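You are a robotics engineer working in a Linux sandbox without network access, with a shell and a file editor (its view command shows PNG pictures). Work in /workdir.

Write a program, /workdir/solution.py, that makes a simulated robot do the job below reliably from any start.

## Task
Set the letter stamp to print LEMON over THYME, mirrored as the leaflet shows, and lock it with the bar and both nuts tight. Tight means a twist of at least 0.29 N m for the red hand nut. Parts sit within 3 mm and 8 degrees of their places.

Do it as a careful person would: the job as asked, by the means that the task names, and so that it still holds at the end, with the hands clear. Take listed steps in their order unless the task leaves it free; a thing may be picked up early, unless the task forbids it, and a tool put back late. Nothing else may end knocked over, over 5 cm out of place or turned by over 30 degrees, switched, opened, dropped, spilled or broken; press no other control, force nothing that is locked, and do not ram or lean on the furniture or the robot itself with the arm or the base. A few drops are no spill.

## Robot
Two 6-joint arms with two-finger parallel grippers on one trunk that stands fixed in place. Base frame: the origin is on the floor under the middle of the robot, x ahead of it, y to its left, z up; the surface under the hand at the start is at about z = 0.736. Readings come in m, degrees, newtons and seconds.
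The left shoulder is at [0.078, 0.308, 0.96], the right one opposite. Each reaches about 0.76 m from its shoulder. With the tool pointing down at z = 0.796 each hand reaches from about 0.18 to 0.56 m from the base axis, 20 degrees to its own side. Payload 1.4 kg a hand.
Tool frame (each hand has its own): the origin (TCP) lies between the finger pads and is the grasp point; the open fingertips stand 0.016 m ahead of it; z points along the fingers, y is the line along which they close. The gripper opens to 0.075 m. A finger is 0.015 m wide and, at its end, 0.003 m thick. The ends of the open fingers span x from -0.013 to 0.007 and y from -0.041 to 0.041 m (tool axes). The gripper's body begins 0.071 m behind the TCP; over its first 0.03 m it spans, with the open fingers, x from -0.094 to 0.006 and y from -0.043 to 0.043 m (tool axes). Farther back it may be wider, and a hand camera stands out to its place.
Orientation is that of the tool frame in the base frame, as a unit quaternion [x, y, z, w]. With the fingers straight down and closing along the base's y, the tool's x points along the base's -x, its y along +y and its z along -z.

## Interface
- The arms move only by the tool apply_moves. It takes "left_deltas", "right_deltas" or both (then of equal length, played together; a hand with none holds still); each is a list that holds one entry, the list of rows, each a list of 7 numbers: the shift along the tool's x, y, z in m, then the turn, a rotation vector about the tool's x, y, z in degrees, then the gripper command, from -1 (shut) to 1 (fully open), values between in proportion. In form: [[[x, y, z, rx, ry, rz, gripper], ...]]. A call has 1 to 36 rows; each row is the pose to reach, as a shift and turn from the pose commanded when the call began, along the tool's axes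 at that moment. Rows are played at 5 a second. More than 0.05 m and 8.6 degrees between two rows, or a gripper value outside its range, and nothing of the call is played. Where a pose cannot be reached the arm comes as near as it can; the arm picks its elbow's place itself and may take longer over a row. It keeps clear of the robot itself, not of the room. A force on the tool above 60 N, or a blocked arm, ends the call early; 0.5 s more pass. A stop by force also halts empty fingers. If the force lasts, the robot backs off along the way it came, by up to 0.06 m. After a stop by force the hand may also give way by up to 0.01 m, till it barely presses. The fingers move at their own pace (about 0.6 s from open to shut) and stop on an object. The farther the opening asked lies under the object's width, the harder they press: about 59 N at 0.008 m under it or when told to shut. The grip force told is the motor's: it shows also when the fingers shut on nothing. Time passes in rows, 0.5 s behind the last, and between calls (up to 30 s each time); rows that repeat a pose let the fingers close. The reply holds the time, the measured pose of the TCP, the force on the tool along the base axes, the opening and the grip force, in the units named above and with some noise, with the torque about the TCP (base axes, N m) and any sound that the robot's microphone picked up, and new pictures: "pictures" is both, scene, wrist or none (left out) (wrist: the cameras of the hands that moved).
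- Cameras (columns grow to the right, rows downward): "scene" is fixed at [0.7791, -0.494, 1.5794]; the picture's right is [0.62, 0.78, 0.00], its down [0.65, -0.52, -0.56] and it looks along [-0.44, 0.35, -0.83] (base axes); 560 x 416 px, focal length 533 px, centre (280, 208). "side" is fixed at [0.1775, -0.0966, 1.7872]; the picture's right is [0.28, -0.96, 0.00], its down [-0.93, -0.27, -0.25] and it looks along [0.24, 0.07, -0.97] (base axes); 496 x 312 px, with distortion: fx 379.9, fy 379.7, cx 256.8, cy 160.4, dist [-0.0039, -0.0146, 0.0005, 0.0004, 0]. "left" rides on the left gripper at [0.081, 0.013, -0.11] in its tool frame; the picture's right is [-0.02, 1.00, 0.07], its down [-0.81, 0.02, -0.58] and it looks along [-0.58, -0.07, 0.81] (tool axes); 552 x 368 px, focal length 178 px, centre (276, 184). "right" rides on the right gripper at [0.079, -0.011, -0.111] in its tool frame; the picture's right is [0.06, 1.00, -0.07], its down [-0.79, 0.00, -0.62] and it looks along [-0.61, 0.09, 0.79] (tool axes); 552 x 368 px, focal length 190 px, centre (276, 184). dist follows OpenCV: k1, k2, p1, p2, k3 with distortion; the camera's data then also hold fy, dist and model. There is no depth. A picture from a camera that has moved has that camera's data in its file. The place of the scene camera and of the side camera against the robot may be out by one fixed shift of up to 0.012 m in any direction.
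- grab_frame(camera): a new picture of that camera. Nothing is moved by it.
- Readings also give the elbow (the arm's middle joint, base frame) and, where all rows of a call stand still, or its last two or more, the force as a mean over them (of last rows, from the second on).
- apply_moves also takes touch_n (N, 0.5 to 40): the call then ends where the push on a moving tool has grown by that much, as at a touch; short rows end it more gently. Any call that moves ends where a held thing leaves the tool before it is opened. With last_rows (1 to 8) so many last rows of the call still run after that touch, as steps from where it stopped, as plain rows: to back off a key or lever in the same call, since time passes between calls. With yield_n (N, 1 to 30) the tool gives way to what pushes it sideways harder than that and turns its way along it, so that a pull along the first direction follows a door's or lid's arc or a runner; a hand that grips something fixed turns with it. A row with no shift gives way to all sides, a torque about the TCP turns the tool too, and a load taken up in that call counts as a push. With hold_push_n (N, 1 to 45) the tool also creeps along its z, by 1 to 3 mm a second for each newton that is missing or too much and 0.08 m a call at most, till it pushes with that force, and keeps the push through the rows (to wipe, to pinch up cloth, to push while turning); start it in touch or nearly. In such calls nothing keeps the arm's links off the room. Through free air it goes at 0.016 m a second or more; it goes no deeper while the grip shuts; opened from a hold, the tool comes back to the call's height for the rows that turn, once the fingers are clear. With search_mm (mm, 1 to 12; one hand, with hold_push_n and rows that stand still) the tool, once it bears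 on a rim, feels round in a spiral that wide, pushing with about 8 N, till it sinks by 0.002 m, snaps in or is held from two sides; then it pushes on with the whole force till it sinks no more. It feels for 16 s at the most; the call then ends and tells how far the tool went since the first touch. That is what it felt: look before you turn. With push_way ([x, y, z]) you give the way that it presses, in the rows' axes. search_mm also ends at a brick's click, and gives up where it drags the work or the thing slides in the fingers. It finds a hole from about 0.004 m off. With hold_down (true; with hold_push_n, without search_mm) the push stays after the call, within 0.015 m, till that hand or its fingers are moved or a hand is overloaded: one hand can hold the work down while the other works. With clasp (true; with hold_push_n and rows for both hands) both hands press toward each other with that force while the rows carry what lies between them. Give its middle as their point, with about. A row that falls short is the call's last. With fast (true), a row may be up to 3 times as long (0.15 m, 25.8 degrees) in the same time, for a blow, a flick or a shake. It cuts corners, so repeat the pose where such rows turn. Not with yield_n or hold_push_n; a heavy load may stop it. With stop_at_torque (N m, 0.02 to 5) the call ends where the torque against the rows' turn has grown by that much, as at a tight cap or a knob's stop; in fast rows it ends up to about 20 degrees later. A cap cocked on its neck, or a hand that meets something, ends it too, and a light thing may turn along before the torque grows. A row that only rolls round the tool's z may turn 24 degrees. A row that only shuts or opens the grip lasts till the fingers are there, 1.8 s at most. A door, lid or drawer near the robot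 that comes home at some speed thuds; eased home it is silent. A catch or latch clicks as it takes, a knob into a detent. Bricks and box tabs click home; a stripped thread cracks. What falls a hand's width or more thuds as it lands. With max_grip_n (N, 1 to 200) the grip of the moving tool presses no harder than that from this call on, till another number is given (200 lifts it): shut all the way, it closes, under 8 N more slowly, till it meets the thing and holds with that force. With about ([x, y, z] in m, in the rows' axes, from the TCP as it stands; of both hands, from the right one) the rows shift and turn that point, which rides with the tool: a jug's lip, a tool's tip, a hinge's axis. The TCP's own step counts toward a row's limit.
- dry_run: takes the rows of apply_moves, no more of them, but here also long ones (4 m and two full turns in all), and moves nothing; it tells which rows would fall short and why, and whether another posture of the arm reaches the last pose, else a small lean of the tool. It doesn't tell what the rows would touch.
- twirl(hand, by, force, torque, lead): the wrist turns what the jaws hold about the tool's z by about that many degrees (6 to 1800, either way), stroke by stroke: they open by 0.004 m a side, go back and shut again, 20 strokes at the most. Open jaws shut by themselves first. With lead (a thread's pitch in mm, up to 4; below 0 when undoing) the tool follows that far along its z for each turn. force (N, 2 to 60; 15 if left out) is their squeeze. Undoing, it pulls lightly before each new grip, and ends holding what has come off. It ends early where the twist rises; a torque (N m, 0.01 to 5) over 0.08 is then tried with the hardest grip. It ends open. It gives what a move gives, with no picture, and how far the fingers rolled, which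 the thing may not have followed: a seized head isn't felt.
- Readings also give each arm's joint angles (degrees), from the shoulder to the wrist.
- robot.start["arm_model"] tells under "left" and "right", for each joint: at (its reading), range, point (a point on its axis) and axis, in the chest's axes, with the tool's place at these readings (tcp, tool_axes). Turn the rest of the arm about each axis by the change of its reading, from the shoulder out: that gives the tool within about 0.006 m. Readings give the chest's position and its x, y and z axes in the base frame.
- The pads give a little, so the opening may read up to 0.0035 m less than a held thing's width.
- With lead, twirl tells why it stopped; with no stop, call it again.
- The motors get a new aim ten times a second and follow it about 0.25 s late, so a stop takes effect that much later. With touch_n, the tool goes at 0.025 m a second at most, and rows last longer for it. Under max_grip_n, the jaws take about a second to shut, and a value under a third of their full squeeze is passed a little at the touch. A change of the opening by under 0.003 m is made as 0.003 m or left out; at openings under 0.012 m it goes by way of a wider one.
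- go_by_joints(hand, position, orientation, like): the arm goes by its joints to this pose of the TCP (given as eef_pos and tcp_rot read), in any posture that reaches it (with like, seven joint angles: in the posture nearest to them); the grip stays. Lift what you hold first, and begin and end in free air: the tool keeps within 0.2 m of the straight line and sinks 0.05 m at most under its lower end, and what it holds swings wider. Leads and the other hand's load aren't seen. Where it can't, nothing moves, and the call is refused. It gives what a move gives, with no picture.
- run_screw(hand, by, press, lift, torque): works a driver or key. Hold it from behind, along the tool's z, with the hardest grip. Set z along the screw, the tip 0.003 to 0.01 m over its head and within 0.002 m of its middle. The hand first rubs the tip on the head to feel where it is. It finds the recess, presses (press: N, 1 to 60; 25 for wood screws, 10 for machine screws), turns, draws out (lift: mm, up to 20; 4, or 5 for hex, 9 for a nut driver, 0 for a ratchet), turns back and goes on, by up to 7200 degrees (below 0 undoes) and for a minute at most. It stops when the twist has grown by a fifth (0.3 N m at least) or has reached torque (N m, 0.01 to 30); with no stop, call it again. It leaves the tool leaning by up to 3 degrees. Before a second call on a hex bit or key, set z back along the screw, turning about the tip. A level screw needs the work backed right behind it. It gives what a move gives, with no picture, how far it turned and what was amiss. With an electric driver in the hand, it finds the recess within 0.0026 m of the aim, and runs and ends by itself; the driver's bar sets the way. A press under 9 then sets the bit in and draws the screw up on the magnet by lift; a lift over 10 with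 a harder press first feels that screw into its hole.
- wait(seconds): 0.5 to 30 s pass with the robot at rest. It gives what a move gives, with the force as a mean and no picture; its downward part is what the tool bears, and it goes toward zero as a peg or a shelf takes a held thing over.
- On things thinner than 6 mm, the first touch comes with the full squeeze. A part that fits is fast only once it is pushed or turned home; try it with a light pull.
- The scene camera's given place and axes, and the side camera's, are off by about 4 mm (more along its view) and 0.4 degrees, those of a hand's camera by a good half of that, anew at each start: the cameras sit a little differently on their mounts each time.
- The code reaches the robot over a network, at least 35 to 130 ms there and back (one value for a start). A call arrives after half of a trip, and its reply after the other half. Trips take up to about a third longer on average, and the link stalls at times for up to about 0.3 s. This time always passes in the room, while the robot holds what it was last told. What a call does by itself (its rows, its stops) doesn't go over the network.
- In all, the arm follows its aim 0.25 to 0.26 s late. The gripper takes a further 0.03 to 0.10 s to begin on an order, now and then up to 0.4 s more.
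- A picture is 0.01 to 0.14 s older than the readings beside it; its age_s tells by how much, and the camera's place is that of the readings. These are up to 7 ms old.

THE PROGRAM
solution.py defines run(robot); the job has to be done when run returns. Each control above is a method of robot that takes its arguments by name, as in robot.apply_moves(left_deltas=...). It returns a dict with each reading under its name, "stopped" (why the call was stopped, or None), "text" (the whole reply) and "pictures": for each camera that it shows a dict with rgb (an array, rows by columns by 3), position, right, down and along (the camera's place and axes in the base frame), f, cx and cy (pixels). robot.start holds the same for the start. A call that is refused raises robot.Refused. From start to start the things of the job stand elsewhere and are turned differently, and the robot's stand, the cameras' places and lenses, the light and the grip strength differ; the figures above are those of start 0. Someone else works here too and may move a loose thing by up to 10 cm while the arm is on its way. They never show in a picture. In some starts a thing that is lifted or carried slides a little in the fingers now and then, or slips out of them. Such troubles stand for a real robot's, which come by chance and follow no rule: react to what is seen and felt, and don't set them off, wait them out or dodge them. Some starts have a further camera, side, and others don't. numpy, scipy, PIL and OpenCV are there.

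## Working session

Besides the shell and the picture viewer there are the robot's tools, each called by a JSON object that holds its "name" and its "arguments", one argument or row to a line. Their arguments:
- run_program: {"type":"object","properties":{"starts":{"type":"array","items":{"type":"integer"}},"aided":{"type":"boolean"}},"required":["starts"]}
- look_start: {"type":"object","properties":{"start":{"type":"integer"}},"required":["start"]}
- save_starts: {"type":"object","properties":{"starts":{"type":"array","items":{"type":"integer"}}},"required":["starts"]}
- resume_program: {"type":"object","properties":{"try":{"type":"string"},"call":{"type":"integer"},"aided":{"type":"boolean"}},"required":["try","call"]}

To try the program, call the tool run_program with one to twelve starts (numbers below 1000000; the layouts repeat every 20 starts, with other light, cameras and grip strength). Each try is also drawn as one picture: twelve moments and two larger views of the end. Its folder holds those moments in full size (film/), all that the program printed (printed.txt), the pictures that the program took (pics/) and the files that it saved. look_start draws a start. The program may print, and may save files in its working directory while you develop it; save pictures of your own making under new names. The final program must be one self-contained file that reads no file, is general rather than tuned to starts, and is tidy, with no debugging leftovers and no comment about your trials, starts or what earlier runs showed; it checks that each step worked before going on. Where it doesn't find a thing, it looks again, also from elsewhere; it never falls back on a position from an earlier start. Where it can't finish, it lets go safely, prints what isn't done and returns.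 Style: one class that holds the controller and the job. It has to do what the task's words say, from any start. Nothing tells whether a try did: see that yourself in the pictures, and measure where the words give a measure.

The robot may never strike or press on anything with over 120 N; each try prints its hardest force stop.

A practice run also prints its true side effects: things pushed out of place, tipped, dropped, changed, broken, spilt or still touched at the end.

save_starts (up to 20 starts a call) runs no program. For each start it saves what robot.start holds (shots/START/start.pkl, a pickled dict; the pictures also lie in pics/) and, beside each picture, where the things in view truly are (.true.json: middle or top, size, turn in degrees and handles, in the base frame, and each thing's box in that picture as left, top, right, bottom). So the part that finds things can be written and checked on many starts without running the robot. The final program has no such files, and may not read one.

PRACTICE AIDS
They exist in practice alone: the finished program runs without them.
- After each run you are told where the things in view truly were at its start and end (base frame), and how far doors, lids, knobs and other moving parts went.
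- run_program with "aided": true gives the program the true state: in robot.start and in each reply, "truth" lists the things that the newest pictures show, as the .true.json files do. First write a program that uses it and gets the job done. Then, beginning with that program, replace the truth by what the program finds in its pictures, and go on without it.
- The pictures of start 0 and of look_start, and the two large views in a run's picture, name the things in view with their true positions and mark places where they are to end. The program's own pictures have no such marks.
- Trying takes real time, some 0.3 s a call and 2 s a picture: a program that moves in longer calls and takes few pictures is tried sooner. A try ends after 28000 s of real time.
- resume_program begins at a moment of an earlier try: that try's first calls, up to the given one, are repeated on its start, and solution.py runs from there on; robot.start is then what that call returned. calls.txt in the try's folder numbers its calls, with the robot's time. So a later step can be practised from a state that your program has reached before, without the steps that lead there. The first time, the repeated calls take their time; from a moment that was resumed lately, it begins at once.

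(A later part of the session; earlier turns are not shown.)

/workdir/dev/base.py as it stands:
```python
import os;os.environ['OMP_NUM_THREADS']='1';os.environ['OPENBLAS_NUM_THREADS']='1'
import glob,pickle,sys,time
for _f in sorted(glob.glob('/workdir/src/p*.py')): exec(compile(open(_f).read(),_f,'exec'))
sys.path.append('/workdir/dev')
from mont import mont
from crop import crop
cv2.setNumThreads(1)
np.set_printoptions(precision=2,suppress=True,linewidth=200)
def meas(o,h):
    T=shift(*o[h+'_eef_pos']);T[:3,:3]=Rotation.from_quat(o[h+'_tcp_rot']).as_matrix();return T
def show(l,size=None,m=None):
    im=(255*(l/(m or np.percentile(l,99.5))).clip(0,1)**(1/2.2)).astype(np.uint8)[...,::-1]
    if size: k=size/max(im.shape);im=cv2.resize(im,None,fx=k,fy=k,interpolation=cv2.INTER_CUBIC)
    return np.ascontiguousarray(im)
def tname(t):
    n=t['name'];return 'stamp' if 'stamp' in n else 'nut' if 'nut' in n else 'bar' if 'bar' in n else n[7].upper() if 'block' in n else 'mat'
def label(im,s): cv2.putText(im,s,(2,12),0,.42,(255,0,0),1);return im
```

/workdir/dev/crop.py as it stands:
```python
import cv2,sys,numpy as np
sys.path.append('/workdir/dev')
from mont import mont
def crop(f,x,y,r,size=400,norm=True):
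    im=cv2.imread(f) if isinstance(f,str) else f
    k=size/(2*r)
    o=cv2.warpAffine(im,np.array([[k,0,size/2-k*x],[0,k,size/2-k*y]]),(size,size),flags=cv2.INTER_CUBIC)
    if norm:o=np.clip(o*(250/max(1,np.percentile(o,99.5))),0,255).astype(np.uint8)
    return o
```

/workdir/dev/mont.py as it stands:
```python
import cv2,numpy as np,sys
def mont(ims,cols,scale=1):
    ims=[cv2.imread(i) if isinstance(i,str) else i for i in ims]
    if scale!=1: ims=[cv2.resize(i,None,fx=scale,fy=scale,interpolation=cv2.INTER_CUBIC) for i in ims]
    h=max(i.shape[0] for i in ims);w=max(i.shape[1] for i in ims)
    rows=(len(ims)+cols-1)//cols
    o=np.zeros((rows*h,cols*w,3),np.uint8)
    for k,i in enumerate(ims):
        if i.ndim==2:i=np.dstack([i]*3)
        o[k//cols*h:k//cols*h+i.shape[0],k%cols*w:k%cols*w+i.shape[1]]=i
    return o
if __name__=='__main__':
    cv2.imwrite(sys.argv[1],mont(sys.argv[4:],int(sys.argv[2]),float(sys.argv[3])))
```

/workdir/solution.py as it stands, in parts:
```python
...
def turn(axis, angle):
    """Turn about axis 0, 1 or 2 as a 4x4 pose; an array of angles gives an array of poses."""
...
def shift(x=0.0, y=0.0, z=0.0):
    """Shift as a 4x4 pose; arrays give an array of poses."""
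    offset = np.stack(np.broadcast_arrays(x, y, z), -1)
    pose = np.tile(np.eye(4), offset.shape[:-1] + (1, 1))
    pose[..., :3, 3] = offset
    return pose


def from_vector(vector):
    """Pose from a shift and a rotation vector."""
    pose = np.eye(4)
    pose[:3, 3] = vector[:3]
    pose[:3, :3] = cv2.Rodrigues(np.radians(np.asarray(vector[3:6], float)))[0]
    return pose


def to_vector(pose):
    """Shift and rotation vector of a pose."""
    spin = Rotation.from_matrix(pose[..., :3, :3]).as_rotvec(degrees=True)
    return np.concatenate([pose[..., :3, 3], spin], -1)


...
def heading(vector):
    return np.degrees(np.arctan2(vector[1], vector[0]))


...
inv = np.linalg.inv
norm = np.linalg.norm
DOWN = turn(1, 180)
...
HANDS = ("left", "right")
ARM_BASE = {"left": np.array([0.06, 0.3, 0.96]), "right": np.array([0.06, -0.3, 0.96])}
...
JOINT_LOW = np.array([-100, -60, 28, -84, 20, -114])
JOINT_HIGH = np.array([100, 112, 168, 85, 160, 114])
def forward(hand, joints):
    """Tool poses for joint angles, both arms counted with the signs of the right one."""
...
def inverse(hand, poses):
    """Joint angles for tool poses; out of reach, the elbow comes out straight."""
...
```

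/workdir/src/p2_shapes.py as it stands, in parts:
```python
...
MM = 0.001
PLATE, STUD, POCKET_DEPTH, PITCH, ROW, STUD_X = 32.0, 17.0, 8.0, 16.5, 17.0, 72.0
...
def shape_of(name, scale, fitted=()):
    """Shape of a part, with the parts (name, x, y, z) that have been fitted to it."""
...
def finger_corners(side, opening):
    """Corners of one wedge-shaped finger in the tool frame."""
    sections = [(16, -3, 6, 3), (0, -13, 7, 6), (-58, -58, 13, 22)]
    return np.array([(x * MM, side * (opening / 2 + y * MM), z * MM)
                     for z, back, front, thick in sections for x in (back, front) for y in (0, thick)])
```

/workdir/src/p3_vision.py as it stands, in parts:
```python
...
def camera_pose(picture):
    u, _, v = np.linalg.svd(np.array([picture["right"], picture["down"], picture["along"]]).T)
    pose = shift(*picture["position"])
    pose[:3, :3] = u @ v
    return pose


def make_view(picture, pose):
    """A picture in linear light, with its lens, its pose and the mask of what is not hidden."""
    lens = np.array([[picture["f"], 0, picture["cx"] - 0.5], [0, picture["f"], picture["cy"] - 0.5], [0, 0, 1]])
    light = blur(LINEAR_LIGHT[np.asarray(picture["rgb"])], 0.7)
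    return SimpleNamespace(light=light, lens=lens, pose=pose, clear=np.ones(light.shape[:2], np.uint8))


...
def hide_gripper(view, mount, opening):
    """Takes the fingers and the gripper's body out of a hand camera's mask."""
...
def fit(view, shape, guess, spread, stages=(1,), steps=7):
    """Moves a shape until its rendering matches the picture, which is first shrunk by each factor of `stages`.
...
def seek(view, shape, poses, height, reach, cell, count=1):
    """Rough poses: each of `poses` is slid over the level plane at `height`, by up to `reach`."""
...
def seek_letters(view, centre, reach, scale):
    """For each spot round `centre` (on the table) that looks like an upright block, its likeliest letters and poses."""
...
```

View /workdir/dev/a.png

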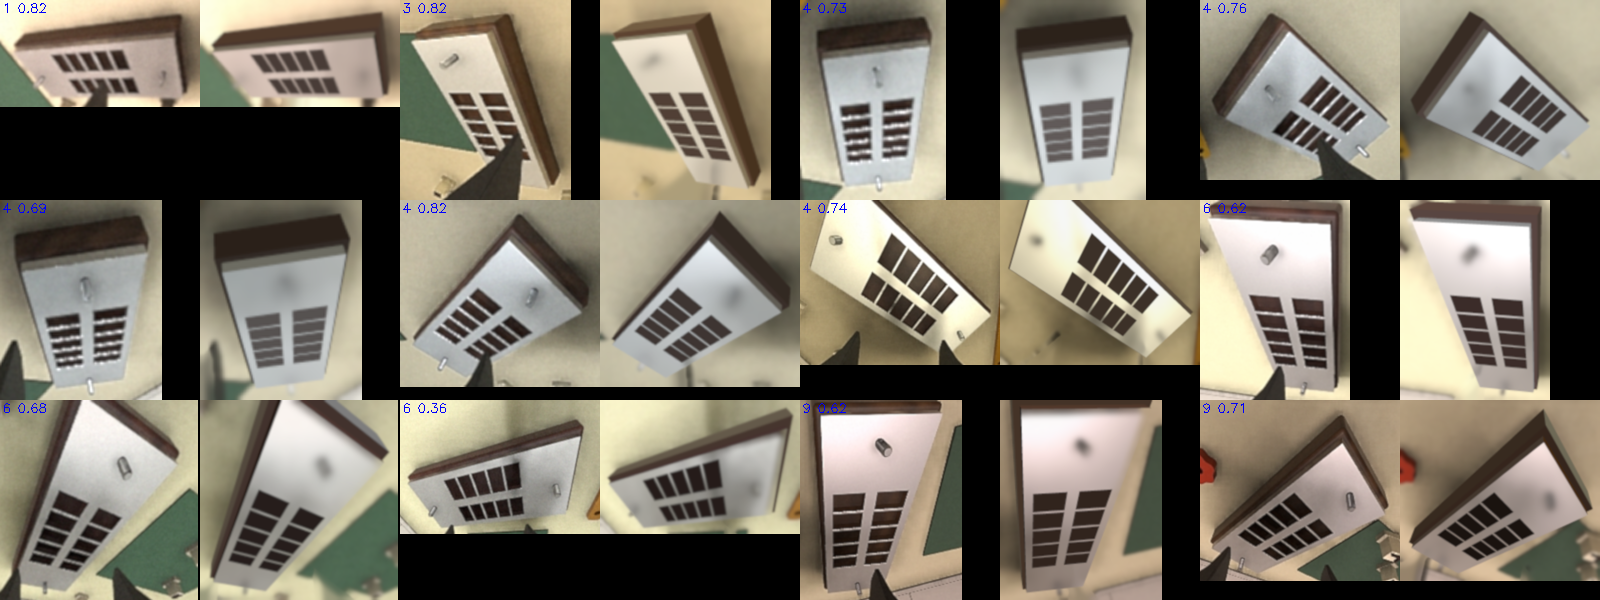

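```bash
cd /workdir && df -h . | tail -1 && ls runs/010_start0/pics | head -14 | tr '\n' ' '
cat > src/p4_plan.py <<'EOF'

# ---------------------------------------------------------------- arm errors and planning

# How far the readings may be off: six joint zeros, sag of four joints (degrees), the camera's mount (mm, degrees).
ERROR_SPREAD = np.array([2, 2, 2, 3, 3, 3, 0.7, 0.7, 0.7, 0.7, 2.5, 2.5, 2.5, 0.25, 0.25, 0.25])
JOINT_FRICTION = np.array([0.03, 0.3, 0.0, 0.45, 0.5, 0.57])
VECTOR_UNIT = np.array([MM, MM, MM, 1, 1, 1])


def joint_error(errors, joints):
    """True less read joint angles: a fixed part, and a part that grows with the lever of the arm's weight."""
    q = np.radians(np.moveaxis(joints, -1, 0))
    tool, forearm = -np.sin(q[1] + q[2] + q[3]), np.sin(q[1] + q[2])
    levers = [0 * tool, np.sin(q[1]) + 0.5 * forearm + 0.2 * tool - 1.2, forearm + 0.4 * tool - 1, tool, np.cos(q[4]), 0 * tool]
    return errors[:6] + np.stack(levers, -1) * np.pad(errors[6:10], 1)


def grid(*axes):
    return [axis.ravel() for axis in np.meshgrid(*axes, indexing="ij")]


def strain(joints):
    """Cost of a posture: it grows near the joints' ends and with a straight elbow, and is infinite beyond."""
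    room = np.minimum(joints - JOINT_LOW, JOINT_HIGH - joints) / [10, 10, 30, 6, 20, 12]
    return np.where((room > 0).all(-1), (np.maximum(1 - room, 0)**2).sum(-1), np.inf)

EOF
cat > src/p5_job.py <<'EOF'

# ---------------------------------------------------------------- the controller and the job

OPEN, SHUT = 0.075, 0.0
ROUGH_TABLE_HEIGHT = 0.736
TRUNK_FRONT = 0.17
PARK = {hand: shift(0.28, 1.4 * ARM_BASE[hand][1], 0.94) @ DOWN for hand in HANDS}


class StampSetter:
    def __init__(self, robot):
        self.robot, self.reply = robot, robot.start
        self.table, self.scale = ROUGH_TABLE_HEIGHT, 1.0
        self.things, self.arms = [], {}
        for hand in HANDS:
            mount = inv(self.read_pose(hand)) @ camera_pose(robot.grab_frame(camera=hand)["pictures"][hand])
            self.arms[hand] = SimpleNamespace(aim=self.read_pose(hand), opening=OPEN, given_mount=mount, parked=False,
                                              errors=np.zeros(len(ERROR_SPREAD)), load=None)

    # ------------------------------------------------------------ readings

    def read_pose(self, hand):
        pose = shift(*self.reply[hand + "_eef_pos"])
        pose[:3, :3] = Rotation.from_quat(self.reply[hand + "_tcp_rot"]).as_matrix()
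        return pose

    def true_pose(self, hand, joints):
        return forward(hand, joints + joint_error(self.arms[hand].errors, joints))

    def tool(self, hand):
        return self.true_pose(hand, inverse(hand, self.read_pose(hand)))

    def joints_for(self, hand, poses):
        joints, errors = inverse(hand, poses), self.arms[hand].errors
        return joints - joint_error(errors, joints - errors[:6])

    def mount(self, hand):
        arm = self.arms[hand]
        return arm.given_mount @ from_vector(arm.errors[10:] * VECTOR_UNIT)

    def look(self, hand):
        view = make_view(self.robot.grab_frame(camera=hand)["pictures"][hand], self.tool(hand) @ self.mount(hand))
        hide_gripper(view, self.mount(hand), self.reply[hand + "_opening"])
        view.hand, view.joints = hand, inverse(hand, self.read_pose(hand))
        return view

    # ------------------------------------------------------------ moving

    def play(self, hand, joints, **options):
        """Runs through rows of joint angles; False if the robot ended them early."""
        arm = self.arms[hand]
        poses = forward(hand, np.clip(joints, JOINT_LOW - 4, JOINT_HIGH + 4))
        for first in range(0, len(poses), 36):
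            part = poses[first:first + 36]
            rows = [[*row, 2 * arm.opening / OPEN - 1] for row in to_vector(inv(arm.aim) @ part).tolist()]
            self.reply = self.robot.apply_moves(**{hand + "_deltas": [rows]}, fast=True, **options)
            arm.aim, arm.parked = part[-1], False
            if self.reply["stopped"] or "out of reach" in self.reply["text"]:
                arm.aim = self.read_pose(hand)
                return False
        return True

    def travel(self, hand, goal, pace=1.0):
        """Goes by the joints to a pose in free air, sinking no lower than the straight line would."""
        other = HANDS[hand == "left"]
        if goal is not PARK[hand]:
            self.park(other)
        begin, end = inverse(hand, self.arms[hand].aim), self.joints_for(hand, goal)
        for count in range(2, 80):
            share = (1 - np.cos(np.linspace(0, np.pi, count + 1))) / 2
            poses = self.true_pose(hand, begin + share[:, None] * (end - begin))
            poses[:, 2, 3] = np.maximum(poses[:, 2, 3], poses[0, 2, 3] + share * (poses[-1, 2, 3] - poses[0, 2, 3]))
            steps = to_vector(inv(poses[:-1]) @ poses[1:])
            if max(norm(steps[:, :3], axis=1).max() / 0.05, norm(steps[:, 3:], axis=1).max() / 22) < pace * min(count / 6, 1):
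                break
        return self.play(hand, self.joints_for(hand, np.concatenate([poses[1:], poses[-1:]])))

    def park(self, hand):
        if not self.arms[hand].parked:
            self.arms[hand].parked = self.travel(hand, PARK[hand])

    def viewpoint(self, hand, spot, height, roll=None):
        """Cost and pose of the best look at a spot with the TCP this high over the table, near the given roll."""
        if roll is None:
            roll = -inverse(hand, self.arms[hand].aim)[5]
        tilts, rolls, ahead, aside = grid(range(0, 51, 10), range(-100, 101, 20), (5, 15, 25), range(-45, 46, 15))
        poses = turn(2, heading(spot - ARM_BASE[hand])) @ turn(1, -tilts) @ turn(2, rolls) @ DOWN
        eyes, rays = (poses @ self.mount(hand))[:, :3, 3], (poses @ turn(1, -ahead) @ turn(0, aside))[:, :3, 2]
        distance = (self.table + height + eyes[:, 2] - spot[2]) / np.maximum(-rays[:, 2], 1e-3)
        poses[:, :2, 3] = (spot - eyes - rays * distance[:, None])[:, :2]
        poses[:, 2, 3] = self.table + height
        cost = (5 * distance + 3 * (1 + rays[:, 2]) + abs(rolls - roll) / 150 + (aside / 70)**2 + ((ahead - 15) / 25)**2
                + 0.2 * strain(self.joints_for(hand, poses)))
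        cost[(poses[:, 0, 3] < TRUNK_FRONT + 0.1) | (poses[:, 0, 3] > self.far_limit)] = np.inf
        return cost.min(), poses[cost.argmin()]

    # ------------------------------------------------------------ the first look round

    def spot_stamp(self):
        """Rough pose of the stamp: the one on which the cameras agree best."""
        shape, found = shape_of("stamp", 1.0), []
        for camera in self.robot.start["pictures"]:
            if camera in HANDS:
                view = self.look(camera)
            else:
                picture = self.robot.grab_frame(camera=camera)["pictures"][camera]
                view = make_view(picture, camera_pose(picture))
            poses = shift(0.5, 0, self.table) @ turn(2, np.arange(-180, 0, 10))
            for likeness, guess in seek(view, shape, poses, self.table + PLATE * MM, 0.36, 0.003, 3):
                match = fit(view, shape, guess, [15, 15, 15, 3, 3, 10])
                found.append((likeness * (0.3 + match.score) * match.seen, guess))
        support = [sum(score for score, other in found if norm(other[:3, 3] - pose[:3, 3]) < 0.04) + own for own, pose in found]
        return found[np.argmax(support)][1] if max(support, default=0) > 0.7 else None

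    def survey(self, stamp):
        """Pictures of the table round the stamp, from many postures of both arms."""
        views = []
        for hand in HANDS:
            side, x, level = np.sign(ARM_BASE[hand][1]), stamp[0, 3], self.table + PLATE * MM
            across = side * np.array([0.46, 0.32, 0.18, 0.03])
            spots = ([(x - 0.15, y, 0.1, 0) for y in across] + [(*stamp[:2, 3], 0.11, side * roll) for roll in (-80, 0, 80)]
                     + [(x + 0.09, y, 0.095, side * 70) for y in across[::-1]]
                     + [(x - 0.02, y - side * 0.04, 0.095, side * -50) for y in across])
            for *spot, height, roll in spots:
                cost, pose = self.viewpoint(hand, np.array([*spot, level]), height, roll)
                if np.isfinite(cost):
                    self.travel(hand, pose)
                    views.append(self.look(hand))
            self.park(hand)
        return views

    def work(self):
        for hand in HANDS:
            self.park(hand)
        stamp = self.spot_stamp()
        self.far_limit = stamp[0, 3] + 0.06
        self.rough, self.views = stamp, self.survey(stamp)


def run(robot):
    StampSetter(robot).work()
EOF
cat > dev/rec.py <<'EOF'


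# ---- development recorder
import pickle as _pk, traceback as _tb, time as _time, zlib as _zl
_run=run
class _Rec:
    def __init__(s,r): s.r=r;s.start=r.start;s.Refused=r.Refused;s.log=[];s.add('start',{},r.start)
    def add(s,n,kw,o):
        o=dict(o);o['pictures']={c:dict(p,rgb=_zl.crc32(np.ascontiguousarray(p['rgb']).tobytes())) for c,p in (o.get('pictures') or {}).items()};s.log.append((n,kw,o))
    def __getattr__(s,n):
        def f(**kw):
            o=getattr(s.r,n)(**kw);s.add(n,kw,o);return o
        return f
_notes=[]
def note(*a):
    _notes.append(f"[{len(_R.log)-1} p{sum(bool(l[2]['pictures']) for l in _R.log)-1} {[l[2]['t'] for l in _R.log if 't' in l[2]][-1]:.0f}s] "+' '.join(str(np.round(x,2).tolist()) if isinstance(x,(float,np.ndarray,np.floating)) else str(x) for x in a))
def run(robot):
    global _R
    _R=_Rec(robot);t0=_time.process_time()
    try: _run(_R)
    except Exception: _notes.append(_tb.format_exc());print(_notes[-1][-400:])
    finally:
        note('cpu',_time.process_time()-t0)
        _pk.dump(_R.log,open('log.pkl','wb'));open('notes.txt','w').write('\n'.join(_notes)+'\n')
EOF
cat >> dev/base.py <<'EOF'
class End(BaseException): pass
class Replay:
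    class Refused(Exception): pass
    def __init__(s,d,stop=None):
        s.d=d if '/' in d else '/workdir/runs/'+d;s.log=pickle.load(open(s.d+'/log.pkl','rb'))[:stop];s.k=0;s.np=-1;s.start=s.next('start',{})
    def next(s,n,kw):
        if s.k>=len(s.log): raise End('log ended')
        m,k,o=s.log[s.k]
        if m!=n or set(k)!=set(kw) or k.get('camera')!=kw.get('camera'): raise End(f'diverged at {s.k}: {m} {list(k)} vs {n} {list(kw)}')
        s.k+=1;o=dict(o)
        if o['pictures']:
            s.np+=1;o['pictures']={c:dict(p,rgb=cv2.imread(f'{s.d}/pics/{s.np:03d}_{c}.png')[...,::-1]) for c,p in o['pictures'].items()}
        return o
    def __getattr__(s,n): return lambda **kw:s.next(n,kw)
QUIET=False
def note(*a):
    if not QUIET: print(*[np.round(x,2).tolist() if isinstance(x,(float,np.ndarray,np.floating)) else x for x in a])
EOF
cat > dev/mk.sh <<'EOF'
#!/bin/sh
cd /workdir; cat src/p*.py "$@" dev/rec.py > solution.py; python -m py_compile solution.py && wc -l solution.py
EOF
chmod +x dev/mk.sh; sh dev/mk.sh
```

```text
/dev/vda        252G  2.1G   80G   3% /
000_left.json 000_left.png 000_right.json 000_right.png 000_scene.json 000_scene.png 000_side.json 000_side.png 001_left.json 001_left.png 002_right.json 002_right.png 003_scene.json 003_scene.png 652 solution.py
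```

{"name": "run_program", "arguments": {
  "starts": [12,13,14,17,3,6],
  "aided": true
}}

```text
start 12: the program ran to its end; ended at 80 s after 70 calls; force stops 0; side effects: none; picture: runs/013_start12/film.png
truly, at the start (base frame, m): letter stamp block middle [0.522, 0.033, 0.766], turned 89.0 degrees; letter l block middle [0.673, -0.286, 0.757], turned -25.0 degrees; letter e block middle [0.455, 0.234, 0.761], turned 90.0 degrees; letter m block middle [0.323, 0.094, 0.757], turned -145.0 degrees; letter o block middle [0.527, -0.265, 0.761], turned 66.0 degrees; letter n block middle [0.447, 0.406, 0.761], turned 67.0 degrees; letter t block middle [0.428, -0.195, 0.757], turned -113.0 degrees; letter h block middle [0.673, -0.105, 0.757], turned 173.0 degrees; letter y block middle [0.669, 0.076, 0.757], turned -170.0 degrees; letter m block middle [0.316, 0.319, 0.757], turned 106.0 degrees; letter e block middle [0.445, 0.129, 0.757], turned 120.0 degrees; brass lock bar middle [0.385, -0.016, 0.745], turned -111.0 degrees; red hand nut middle [0.355, 0.226, 0.747], turned -162.0 degrees; red hand nut middle [0.673, 0.012, 0.747], turned -75.0 degrees; letter a block middle [0.474, 0.3, 0.761], turned -88.0 degrees; long type mat middle [0.505, 0.329, 0.743], turned -83.0 degrees
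truly, at the end (base frame, m): letter stamp block middle [0.522, 0.033, 0.766], turned 89.0 degrees; letter l block middle [0.673, -0.286, 0.757], turned -25.0 degrees; letter e block middle [0.455, 0.234, 0.761], turned 90.0 degrees; letter m block middle [0.323, 0.094, 0.757], turned -145.0 degrees; letter o block middle [0.527, -0.265, 0.761], turned 66.0 degrees; letter n block middle [0.447, 0.406, 0.761], turned 67.0 degrees; letter t block middle [0.428, -0.195, 0.757], turned -113.0 degrees; letter h block middle [0.673, -0.105, 0.757], turned 173.0 degrees; letter y block middle [0.669, 0.076, 0.757], turned -170.0 degrees; letter m block middle [0.316, 0.319, 0.757], turned 106.0 degrees; letter e block middle [0.445, 0.129, 0.757], turned 120.0 degrees; brass lock bar middle [0.385, -0.016, 0.745], turned -111.0 degrees; red hand nut middle [0.355, 0.226, 0.747], turned -162.0 degrees; red hand nut middle [0.673, 0.012, 0.747], turned -75.0 degrees; letter a block middle [0.474, 0.3, 0.761], turned -88.0 degrees; long type mat middle [0.505, 0.329, 0.743], turned -83.0 degrees

start 13: the program ran to its end; ended at 81 s after 70 calls; force stops 0; side effects: none; picture: runs/013_start13/film.png
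truly, at the start (base frame, m): letter stamp block middle [0.522, 0.056, 0.762], turned 85.0 degrees; letter l block middle [0.665, 0.403, 0.754], turned 26.0 degrees; letter e block middle [0.404, -0.15, 0.754], turned 21.0 degrees; letter m block middle [0.605, -0.007, 0.754], turned -166.0 degrees; letter o block middle [0.355, 0.064, 0.754], turned -43.0 degrees; letter n block middle [0.433, 0.053, 0.754], turned 86.0 degrees; letter t block middle [0.404, -0.089, 0.754], turned 132.0 degrees; letter h block middle [0.661, 0.303, 0.754], turned 113.0 degrees; letter y block middle [0.668, -0.115, 0.754], turned 149.0 degrees; letter m block middle [0.359, -0.059, 0.754], turned -82.0 degrees; letter e block middle [0.366, 0.344, 0.754], turned -39.0 degrees; brass lock bar middle [0.408, 0.105, 0.741], turned -87.0 degrees; red hand nut middle [0.638, 0.136, 0.743], turned -77.0 degrees; red hand nut middle [0.338, 0.019, 0.743], turned 20.0 degrees; letter a block middle [0.501, 0.275, 0.758], turned -93.0 degrees; long type mat middle [0.535, 0.302, 0.738], turned -88.0 degrees
truly, at the end (base frame, m): letter stamp block middle [0.522, 0.056, 0.762], turned 85.0 degrees; letter l block middle [0.665, 0.403, 0.754], turned 26.0 degrees; letter e block middle [0.404, -0.15, 0.754], turned 21.0 degrees; letter m block middle [0.605, -0.007, 0.754], turned -166.0 degrees; letter o block middle [0.355, 0.064, 0.754], turned -43.0 degrees; letter n block middle [0.433, 0.053, 0.754], turned 86.0 degrees; letter t block middle [0.404, -0.089, 0.754], turned 132.0 degrees; letter h block middle [0.661, 0.303, 0.754], turned 113.0 degrees; letter y block middle [0.668, -0.115, 0.754], turned 149.0 degrees; letter m block middle [0.359, -0.059, 0.754], turned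 -82.0 degrees; letter e block middle [0.366, 0.344, 0.754], turned -39.0 degrees; brass lock bar middle [0.408, 0.105, 0.741], turned -87.0 degrees; red hand nut middle [0.638, 0.136, 0.743], turned -77.0 degrees; red hand nut middle [0.338, 0.019, 0.743], turned 20.0 degrees; letter a block middle [0.501, 0.275, 0.758], turned -93.0 degrees; long type mat middle [0.535, 0.302, 0.738], turned -88.0 degrees

start 14: the program ran to its end; ended at 81 s after 70 calls; force stops 0; side effects: none; picture: runs/013_start14/film.png
truly, at the start (base frame, m): letter stamp block middle [0.549, -0.13, 0.759], turned -162.0 degrees; letter l block middle [0.657, 0.257, 0.742], turned 34.0 degrees; letter e block middle [0.397, -0.046, 0.751], turned -103.0 degrees; letter m block middle [0.332, -0.021, 0.751], turned 55.0 degrees; letter o block middle [0.503, 0.027, 0.751], turned -62.0 degrees; letter n block middle [0.361, -0.255, 0.751], turned 147.0 degrees; letter t block middle [0.444, 0.191, 0.751], turned 85.0 degrees; letter h block middle [0.37, 0.148, 0.751], turned 18.0 degrees; letter y block middle [0.428, 0.001, 0.751], turned 90.0 degrees; letter m block middle [0.381, -0.349, 0.751], turned 99.0 degrees; letter e block middle [0.447, -0.268, 0.751], turned 86.0 degrees; brass lock bar middle [0.428, -0.163, 0.739], turned -77.0 degrees; red hand nut middle [0.433, 0.054, 0.742], turned 138.0 degrees; red hand nut middle [0.377, -0.172, 0.742], turned -95.0 degrees; short type mat middle [0.558, -0.346, 0.738], turned -87.0 degrees
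truly, at the end (base frame, m): letter stamp block middle [0.549, -0.13, 0.759], turned -162.0 degrees; letter l block middle [0.657, 0.257, 0.742], turned 34.0 degrees; letter e block middle [0.397, -0.046, 0.751], turned -103.0 degrees; letter m block middle [0.332, -0.021, 0.751], turned 55.0 degrees; letter o block middle [0.503, 0.027, 0.751], turned -62.0 degrees; letter n block middle [0.361, -0.255, 0.751], turned 147.0 degrees; letter t block middle [0.444, 0.191, 0.751], turned 85.0 degrees; letter h block middle [0.37, 0.148, 0.751], turned 18.0 degrees; letter y block middle [0.428, 0.001, 0.751], turned 90.0 degrees; letter m block middle [0.381, -0.349, 0.751], turned 99.0 degrees; letter e block middle [0.447, -0.268, 0.751], turned 86.0 degrees; brass lock bar middle [0.428, -0.163, 0.739], turned -77.0 degrees; red hand nut middle [0.433, 0.054, 0.742], turned 138.0 degrees; red hand nut middle [0.377, -0.172, 0.742], turned -95.0 degrees; short type mat middle [0.558, -0.346, 0.738], turned -87.0 degrees; letter a block middle [0.535, 0.146, 0.755], turned -92.0 degrees

start 17: the program ran to its end; ended at 83 s after 70 calls; force stops 0; side effects: none; picture: runs/013_start17/film.png
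truly, at the start (base frame, m): letter stamp block middle [0.647, -0.188, 0.775], turned -64.0 degrees; letter l block middle [0.528, -0.13, 0.767], turned -138.0 degrees; letter e block middle [0.435, -0.451, 0.767], turned 17.0 degrees; letter m block middle [0.455, -0.14, 0.767], turned -65.0 degrees; letter o block middle [0.554, -0.165, 0.767], turned -152.0 degrees; letter n block middle [0.524, -0.279, 0.767], turned 160.0 degrees; letter t block middle [0.472, 0.04, 0.767], turned -39.0 degrees; letter h block middle [0.57, 0.057, 0.771], turned 44.0 degrees; letter y block middle [0.556, -0.33, 0.767], turned -69.0 degrees; letter m block middle [0.476, -0.101, 0.767], turned -131.0 degrees; letter e block middle [0.49, -0.03, 0.767], turned -145.0 degrees; brass lock bar middle [0.503, -0.248, 0.754], turned -91.0 degrees; red hand nut middle [0.744, -0.217, 0.756], turned 73.0 degrees; red hand nut middle [0.47, -0.397, 0.756], turned -107.0 degrees; letter a block middle [0.598, 0.027, 0.771], turned -91.0 degrees; short type mat middle [0.627, -0.439, 0.752], turned -92.0 degrees
truly, at the end (base frame, m): letter stamp block middle [0.662, -0.213, 0.775], turned -65.0 degrees; letter l block middle [0.528, -0.13, 0.767], turned -138.0 degrees; letter e block middle [0.435, -0.451, 0.767], turned 17.0 degrees; letter m block middle [0.455, -0.14, 0.767], turned -65.0 degrees; letter o block middle [0.554, -0.165, 0.767], turned -152.0 degrees; letter n block middle [0.524, -0.279, 0.767], turned 160.0 degrees; letter t block middle [0.472, 0.04, 0.767], turned -39.0 degrees; letter h block middle [0.57, 0.057, 0.771], turned 44.0 degrees; letter y block middle [0.556, -0.33, 0.767], turned -69.0 degrees; letter m block middle [0.476, -0.101, 0.767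], turned -131.0 degrees; letter e block middle [0.49, -0.03, 0.767], turned -145.0 degrees; brass lock bar middle [0.503, -0.248, 0.754], turned -91.0 degrees; red hand nut middle [0.744, -0.217, 0.756], turned 73.0 degrees; red hand nut middle [0.47, -0.397, 0.756], turned -107.0 degrees; short type mat middle [0.627, -0.439, 0.752], turned -92.0 degrees

start 3: the program ran to its end; ended at 83 s after 70 calls; force stops 0; side effects: none; picture: runs/013_start3/film.png
truly, at the start (base frame, m): letter stamp block middle [0.527, -0.191, 0.756], turned -171.0 degrees; letter l block middle [0.352, 0.088, 0.748], turned 137.0 degrees; letter e block middle [0.413, -0.288, 0.748], turned -35.0 degrees; letter m block middle [0.358, -0.432, 0.748], turned 26.0 degrees; letter o block middle [0.415, 0.087, 0.75], turned 91.0 degrees; letter n block middle [0.509, -0.02, 0.748], turned 70.0 degrees; letter t block middle [0.364, 0.178, 0.748], turned -14.0 degrees; letter h block middle [0.654, -0.128, 0.748], turned 113.0 degrees; letter y block middle [0.421, -0.078, 0.748], turned 179.0 degrees; letter m block middle [0.699, -0.344, 0.748], turned 153.0 degrees; letter e block middle [0.526, -0.062, 0.748], turned 39.0 degrees; brass lock bar middle [0.369, -0.078, 0.736], turned -85.0 degrees; red hand nut middle [0.696, 0.133, 0.738], turned 168.0 degrees; red hand nut middle [0.316, -0.054, 0.738], turned 106.0 degrees; letter a block middle [0.468, 0.101, 0.752], turned -91.0 degrees; short type mat middle [0.536, -0.345, 0.734], turned -86.0 degrees
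truly, at the end (base frame, m): letter stamp block middle [0.527, -0.191, 0.756], turned -171.0 degrees; letter l block middle [0.352, 0.088, 0.748], turned 137.0 degrees; letter e block middle [0.413, -0.288, 0.748], turned -35.0 degrees; letter m block middle [0.358, -0.432, 0.748], turned 26.0 degrees; letter o block middle [0.415, 0.087, 0.75], turned 91.0 degrees; letter n block middle [0.509, -0.02, 0.748], turned 70.0 degrees; letter t block middle [0.364, 0.178, 0.748], turned -14.0 degrees; letter h block middle [0.654, -0.128, 0.748], turned 113.0 degrees; letter y block middle [0.421, -0.078, 0.748], turned 179.0 degrees; letter m block middle [0.699, -0.344, 0.748], turned 153.0 degrees; letter e block middle [0.526, -0.062, 0.748], turned 39.0 degrees; brass lock bar middle [0.369, -0.078, 0.736], turned -85.0 degrees; red hand nut middle [0.696, 0.133, 0.738], turned 168.0 degrees; red hand nut middle [0.316, -0.054, 0.738], turned 106.0 degrees; short type mat middle [0.536, -0.345, 0.734], turned -86.0 degrees; letter r block middle [0.534, 0.156, 0.752], turned -84.0 degrees

start 6: the program ran to its end; ended at 85 s after 70 calls; force stops 0; side effects: none; picture: runs/013_start6/film.png
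truly, at the start (base frame, m): letter stamp block middle [0.546, -0.028, 0.764], turned -172.0 degrees; letter l block middle [0.702, -0.281, 0.756], turned 93.0 degrees; letter e block middle [0.461, 0.337, 0.756], turned 179.0 degrees; letter m block middle [0.489, -0.119, 0.756], turned 120.0 degrees; letter o block middle [0.625, 0.183, 0.756], turned 4.0 degrees; letter n block middle [0.507, -0.477, 0.756], turned -146.0 degrees; letter t block middle [0.672, 0.09, 0.756], turned -4.0 degrees; letter h block middle [0.353, 0.039, 0.756], turned 23.0 degrees; letter y block middle [0.432, -0.195, 0.756], turned -65.0 degrees; letter m block middle [0.353, 0.106, 0.756], turned -10.0 degrees; letter e block middle [0.691, 0.229, 0.756], turned 29.0 degrees; brass lock bar middle [0.404, -0.059, 0.743], turned -89.0 degrees; red hand nut middle [0.385, -0.216, 0.745], turned -38.0 degrees; red hand nut middle [0.381, -0.336, 0.745], turned 74.0 degrees; letter a block middle [0.489, 0.142, 0.76], turned -90.0 degrees; long type mat middle [0.522, 0.17, 0.741], turned -85.0 degrees
truly, at the end (base frame, m): letter stamp block middle [0.546, -0.028, 0.764], turned -172.0 degrees; letter l block middle [0.702, -0.281, 0.756], turned 93.0 degrees; letter e block middle [0.461, 0.337, 0.756], turned 179.0 degrees; letter m block middle [0.489, -0.119, 0.756], turned 120.0 degrees; letter o block middle [0.625, 0.183, 0.756], turned 4.0 degrees; letter n block middle [0.507, -0.477, 0.756], turned -146.0 degrees; letter t block middle [0.672, 0.09, 0.756], turned -4.0 degrees; letter h block middle [0.353, 0.039, 0.756], turned 23.0 degrees; letter y block middle [0.432, -0.195, 0.756], turned -65.0 degrees; letter m block middle [0.353, 0.106, 0.756], turned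 -10.0 degrees; letter e block middle [0.691, 0.229, 0.756], turned 29.0 degrees; brass lock bar middle [0.404, -0.059, 0.743], turned -89.0 degrees; red hand nut middle [0.385, -0.216, 0.745], turned -38.0 degrees; red hand nut middle [0.381, -0.336, 0.745], turned 74.0 degrees; short type mat middle [0.566, -0.303, 0.741], turned -85.0 degrees; letter a block middle [0.489, 0.142, 0.76], turned -90.0 degrees
```

```bash
cd /workdir && cat > dev/t9.py <<'EOF'
exec(open('/workdir/dev/base.py').read())
R=Replay('013_start17');last=None
for k,(n,kw,o) in enumerate(R.log):
    t=[t for t in o.get('truth',[]) if tname(t)=='stamp']
    if t and 't' in o:
        if last and t[0]['centre']!=last[0]: print(k,last,(t[0]['centre'],o['t'],o['left_eef_pos'],o['right_eef_pos']))
        last=(t[0]['centre'],o['t'],o['left_eef_pos'],o['right_eef_pos'])
F=sorted(glob.glob(R.d+'/pics/*.png'))[10:]
cv2.imwrite('dev/a.png',mont([cv2.resize(cv2.imread(f),None,fx=.5,fy=.5,interpolation=cv2.INTER_AREA) for f in F],6))
EOF
python dev/t9.py
```

```text
48 ([0.647, -0.188, 0.775], 54.2, [0.295, 0.4159, 0.937], [0.5241, -0.0029, 0.8356]) ([0.662, -0.213, 0.775], 56.5, [0.295, 0.4155, 0.9369], [0.6748, -0.1514, 0.8354])
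```

View /workdir/dev/a.png

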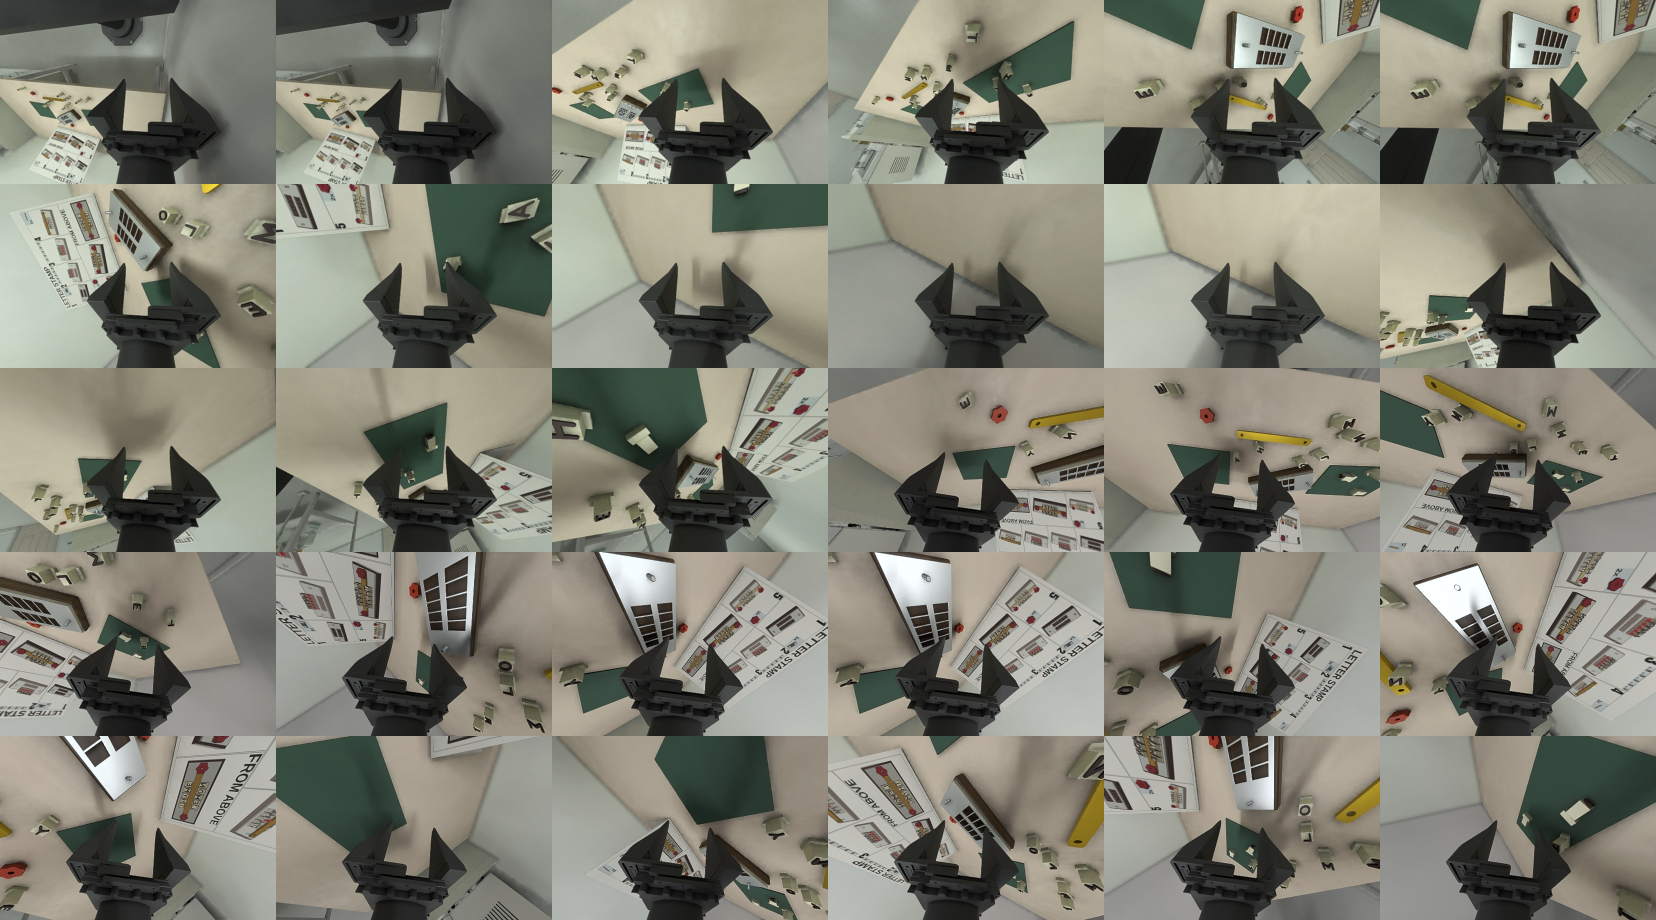

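```bash
cd /workdir && cat >> src/p3_vision.py <<'EOF'

def sight(view, kind, centre, reach, scale, spread=(6, 6, 4, 2, 2, 10)):
    """All upright blocks, nuts or bars that a picture shows within `reach` of a point on the table."""
    if kind == "block":
        spots = seek_letters(view, centre, reach, scale)
    else:
        yaws, cell = {"nut": (np.arange(0, 60, 15), 0.0015), "bar": (np.arange(0, 180, 5), 0.003)}[kind]
        top = centre[2] + SIZE[kind][2] * scale * MM
        found = seek(view, shape_of(kind, scale), shift(*centre) @ turn(2, yaws), top, reach, cell, 4)
        spots = [[(kind, pose)] for likeness, pose in found if likeness > 0.55]
    sightings = []
    for guesses in spots:
        matches = [fit(view, shape_of(name, scale), pose, spread, (3, 1) if kind == "bar" else (1,)) for name, pose in guesses]
        best = np.argmax([match.score for match in matches])
        if matches[best].score > 0.5:
            sightings.append(SimpleNamespace(name=guesses[best][0], view=view, scale=scale, **vars(matches[best])))
    return sightings

EOF
cat >> src/p4_plan.py <<'EOF'

def box_points(low, high, step):
    """Points on the faces of a box."""
    points = np.stack(grid(*(np.linspace(a, b, int((b - a) / step) + 2) for a, b in zip(low, high))), 1)
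    return points[((points == low) | (points == high)).any(1)]


def gripper_points(opening, camera):
    """Points on the fingers, the body and the camera of a hand, in its tool frame."""
    parts = [box_points((-0.094, -0.047, -0.1), (0.012, 0.047, -0.066), 0.02), box_points(camera - 0.015, camera + 0.015, 0.02)]
    for side in (-1, 1):
        tip, pad, root = finger_corners(side, opening).reshape(3, 4, 3)
        rings = np.concatenate([np.linspace(tip, pad, 3, endpoint=False), np.linspace(pad, root, 8)])
        parts += [rings.reshape(-1, 3), (rings[:, :2] + rings[:, 2:]).reshape(-1, 3) / 2]
    return np.concatenate(parts)


def lowest(poses, points):
    """Height of the lowest of the points that ride with each pose."""
    return (poses[..., 2, :3] @ points.T).min(-1) + poses[..., 2, 3]

EOF
python - <<'EOF'
s=open('src/p5_job.py').read()
a=s.index('    def viewpoint');b=s.index('    # ------------------------------------------------------------ the first look')
s=s[:a]+'''    def viewpoint(self, hand, spot, distance, floor, roll=None):
        """Cost and pose of the best look at a spot, with no part of the hand under `floor` and near the given roll."""
        if roll is None:
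            roll = -inverse(hand, self.arms[hand].aim)[5]
        tilts, rolls, ahead, aside = grid(range(0, 61, 10), range(-100, 101, 20), (5, 15, 25), range(-45, 46, 15))
        poses = turn(2, heading(spot - ARM_BASE[hand])) @ turn(1, -tilts) @ turn(2, rolls) @ DOWN
        camera = self.mount(hand)[:3, 3]
        rays = (poses @ turn(1, -ahead) @ turn(0, aside))[:, :3, 2]
        poses[:, :3, 3] = spot - poses[:, :3, :3] @ camera
        away = (floor - lowest(poses, gripper_points(OPEN, camera))) / np.maximum(-rays[:, 2], 1e-3)
        away = np.maximum(away, distance)
        poses[:, :3, 3] -= rays * away[:, None]
        cost = (5 * away + 5 * (1 + rays[:, 2]) + abs(rolls - roll) / 120 + (aside / 60)**2 + ((ahead - 15) / 25)**2
                + 0.2 * strain(self.joints_for(hand, poses)))
        cost[(poses[:, 0, 3] < TRUNK_FRONT + 0.1) | (poses[:, 0, 3] > self.far_limit)] = np.inf
        return cost.min(), poses[cost.argmin()]

'''+s[b:]
a=s.index('    def survey')
s=s[:a]+'''    def survey(self, stamp):
        """Pictures of the table round the stamp, from many postures of both arms."""
        views, (x, y) = [], stamp[:2, 3]
        for hand in HANDS:
            side = np.sign(ARM_BASE[hand][1])
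            across = np.linspace(np.clip(y + side * 0.42, -0.48, 0.48), side * 0.04, 4)
            spots = ([(x - 0.14, y, 0) for y in across] + [(x, y, side * roll) for roll in (-80, 0, 80)]
                     + [(x + 0.1, y, side * 70) for y in across[::-1]] + [(x - 0.02, y, side * -60) for y in across[1:]])
            for *spot, roll in spots:
                cost, pose = self.viewpoint(hand, np.array([*spot, self.table + PLATE * MM]), 0.19, self.table + 0.11, roll)
                if np.isfinite(cost):
                    self.travel(hand, pose)
                    views.append(self.look(hand))
            self.park(hand)
        return views

    def place_of(self, sighting):
        """Pose of what a picture showed, by the present knowledge of the arm's errors and the parts' scale."""
        local = sighting.local.copy()
        local[:3, 3] *= self.scale / sighting.scale
        return sighting.view.pose @ local

    def calibrate(self, views, groups):
        """Finds the arms' errors, the table's height and the parts' scale with which the sightings of each thing agree."""
        sightings = [sighting for group in groups for sighting in group]
        owner = np.repeat(np.arange(len(groups)), [len(group) for group in groups])
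        local = np.array([sighting.local for sighting in sightings])
        joints = np.array([sighting.view.joints for sighting in sightings])
        hands = np.array([sighting.view.hand for sighting in sightings])
        scales = np.array([sighting.scale for sighting in sightings])
        noise = np.diag(np.square([0.8, 0.8, 0.8, 0.25, 0.25, 0.25]))
        weights = np.array([inv(np.linalg.cholesky(inv(sighting.firmness + 1e-4 * np.eye(6)) + noise)) for sighting in sightings])
        yaws = np.array([heading(self.place_of(sighting)[:, 0]) for sighting in sightings])
        periods = np.array([60 if sighting.name == "nut" else 180 for sighting in sightings])
        places = np.array([[*self.place_of(group[0])[:2, 3] / MM, 0, heading(self.place_of(group[0])[:, 0])] for group in groups])
        flips = np.round((yaws - places[owner, 3]) / periods) * periods
        lifts = np.array([0.3 if group[0].name == "stamp" else 2.0 for group in groups])

        def adopt(values):
            for hand, errors in zip(HANDS, values[2:34].reshape(2, -1)):
                self.arms[hand].errors = errors * ERROR_SPREAD
            self.table, self.scale = values[0] * MM, values[1] / 100
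            return values[34:].reshape(-1, 4)

        def misfits(values):
            x, y, lift, yaw = adopt(values)[owner].T
            seen = local.copy()
            seen[:, :3, 3] *= (self.scale / scales)[:, None]
            for hand in HANDS:
                seen[hands == hand] = self.true_pose(hand, joints[hands == hand]) @ self.mount(hand) @ seen[hands == hand]
            error = to_vector(shift(-x * MM, -y * MM, -self.table - lift * MM) @ seen @ turn(2, -yaw - flips)) / VECTOR_UNIT
            return np.einsum("nij,nj->ni", weights, error)

        def residuals(values, tolerance):
            error = misfits(values)
            error /= (1 + (error**2).sum(1, keepdims=True) / tolerance**2)**0.42
            return np.concatenate([error.ravel(), [(values[1] - 100) / 5], values[2:34], values[36::4] / lifts])

        values = np.concatenate([[self.table / MM, self.scale * 100], *(self.arms[hand].errors / ERROR_SPREAD for hand in HANDS),
                                 places.ravel()])
        for tolerance in (10, 3):
            values = least_squares(residuals, values, args=(tolerance,), max_nfev=20, ftol=1e-4).x
        note("calib", len(sightings), np.percentile(norm(misfits(values), axis=1), [50, 90]), self.table * 1000, self.scale * 100)
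        adopt(values)
        for view in views:
            view.pose = self.true_pose(view.hand, view.joints) @ self.mount(view.hand)

    def sight_stamp_roughly(self, view, stamp):
        """The stamp in a picture whose own pose is still off by centimetres and degrees."""
        shape = shape_of("stamp", self.scale)
        found = [item for rise in np.arange(-0.03, 0.04, 0.012) for item in seek(
            view, shape, shift(z=rise) @ stamp @ turn(2, [-7, 0, 7]), stamp[2, 3] + rise + PLATE * MM, 0.09, 0.003)]
        likeness, guess = max(found, key=lambda item: item[0], default=(0, stamp))
        if likeness < 0.5:
            return []
        match = fit(view, shape, guess, [15, 15, 15, 4, 4, 10], (2, 1))
        local = inv(view.pose) @ match.pose
        return [SimpleNamespace(name="stamp", view=view, scale=self.scale, local=local, **vars(match))] * bool(match.score > 0.7)

    def group(self, sightings, tolerance):
        """Sightings that show one and the same thing, the clearest first."""
        groups = []
        for sighting in sorted(sightings, key=lambda sighting: -sighting.score):
            gaps = [norm((self.place_of(sighting) - self.place_of(group[0]))[:2, 3]) if group[0].name == sighting.name
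                    else np.inf for group in groups]
            if min(gaps, default=np.inf) < tolerance:
                groups[np.argmin(gaps)].append(sighting)
            else:
                groups.append([sighting])
        return groups

    def take_stock(self, views, stamp):
        sightings = [sighting for view in views for sighting in self.sight_stamp_roughly(view, stamp)]
        self.calibrate(views, [max(self.group(sightings, 0.06), key=len)])
        for view, kind in product(views, ("block", "nut", "bar")):
            for sighting in sight(view, kind, np.array([*view.pose[:2, 3], self.table]), 0.26, self.scale):
                sighting.local = inv(view.pose) @ sighting.pose
                sightings.append(sighting)
        for tolerance in (0.02, 0.01):
            self.calibrate(views, [group for group in self.group(sightings, tolerance) if len(group) > 2])
        self.groups = self.group(sightings, 0.008)

    def work(self):
        for hand in HANDS:
            self.park(hand)
        stamp = self.spot_stamp()
        self.far_limit = stamp[0, 3] + 0.06
        self.rough, self.views = stamp, self.survey(stamp)
        self.take_stock(self.views, stamp)


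def run(robot):
    StampSetter(robot).work()
'''
open('src/p5_job.py','w').write(s)
EOF
cat > dev/t10.py <<'EOF'
exec(open('/workdir/dev/base.py').read())
for d in sys.argv[1:]:
    t0=time.time();R=Replay(d);J=StampSetter(R)
    try: J.work()
    except End as e: print(e)
    T={}
    for n,kw,o in R.log:
        for t in o.get('truth',[]):
            if tname(t)!='mat': T[(tname(t),*t['centre'])]=t
    st=[t for t in T.values() if tname(t)=='stamp'][0]
    print(d,'true table',st['foot_top_z'][0],'scale',round(st['size'][0]/.18,3),'cpu',round(time.time()-t0));line=''
    for g in sorted(J.groups,key=lambda g:-sum(s.score for s in g))[:26]:
        P=np.median([J.place_of(s)[:3,3] for s in g],0);t=min(T.values(),key=lambda t:norm(P[:2]-t['centre'][:2]));e=(P-[*t['centre'][:2],t['foot_top_z'][0]])*1000
        line+=f"{g[0].name}x{len(g)} {g[0].score:.2f} "+(f"({'' if tname(t)==g[0].name else '!'+tname(t)}{norm(e[:2]):.0f},{e[2]:.0f})" if norm(e)<20 else f"FALSE@{P[0]:.2f}")+'| '
    print(line)
    pickle.dump((J.views,J.table,J.scale,J.groups,list(T.values())),open(f'dev/sv_{d.split("start")[1]}.pkl','wb'))
EOF
(python dev/t10.py 013_start12 013_start13 013_start14 > dev/o1.txt 2>&1 &  python dev/t10.py 013_start17 013_start3 013_start6 > dev/o2.txt 2>&1; wait); cat dev/o1.txt dev/o2.txt
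```

```text
[ WARN:0@0.291] global loadsave.cpp:275 findDecoder imread_('/workdir/runs/013_start12/pics/003_scene.png'): can't open/read file: check file path/integrity
Traceback (most recent call last):
  File "/workdir/dev/t10.py", line 4, in <module>
    try: J.work()
         ~~~~~~^^
  File "/workdir/src/p5_job.py", line 222, in work
    stamp = self.spot_stamp()
  File "/workdir/src/p5_job.py", line 108, in spot_stamp
    picture = self.robot.grab_frame(camera=camera)["pictures"][camera]
              ~~~~~~~~~~~~~~~~~~~~~^^^^^^^^^^^^^^^
  File "<string>", line 31, in <lambda>
  File "<string>", line 29, in next
TypeError: 'NoneType' object is not subscriptable
[ WARN:0@0.295] global loadsave.cpp:275 findDecoder imread_('/workdir/runs/013_start17/pics/003_scene.png'): can't open/read file: check file path/integrity
Traceback (most recent call last):
  File "/workdir/dev/t10.py", line 4, in <module>
    try: J.work()
         ~~~~~~^^
  File "/workdir/src/p5_job.py", line 222, in work
    stamp = self.spot_stamp()
  File "/workdir/src/p5_job.py", line 108, in spot_stamp
    picture = self.robot.grab_frame(camera=camera)["pictures"][camera]
              ~~~~~~~~~~~~~~~~~~~~~^^^^^^^^^^^^^^^
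  File "<string>", line 31, in <lambda>
  File "<string>", line 29, in next
TypeError: 'NoneType' object is not subscriptable
```

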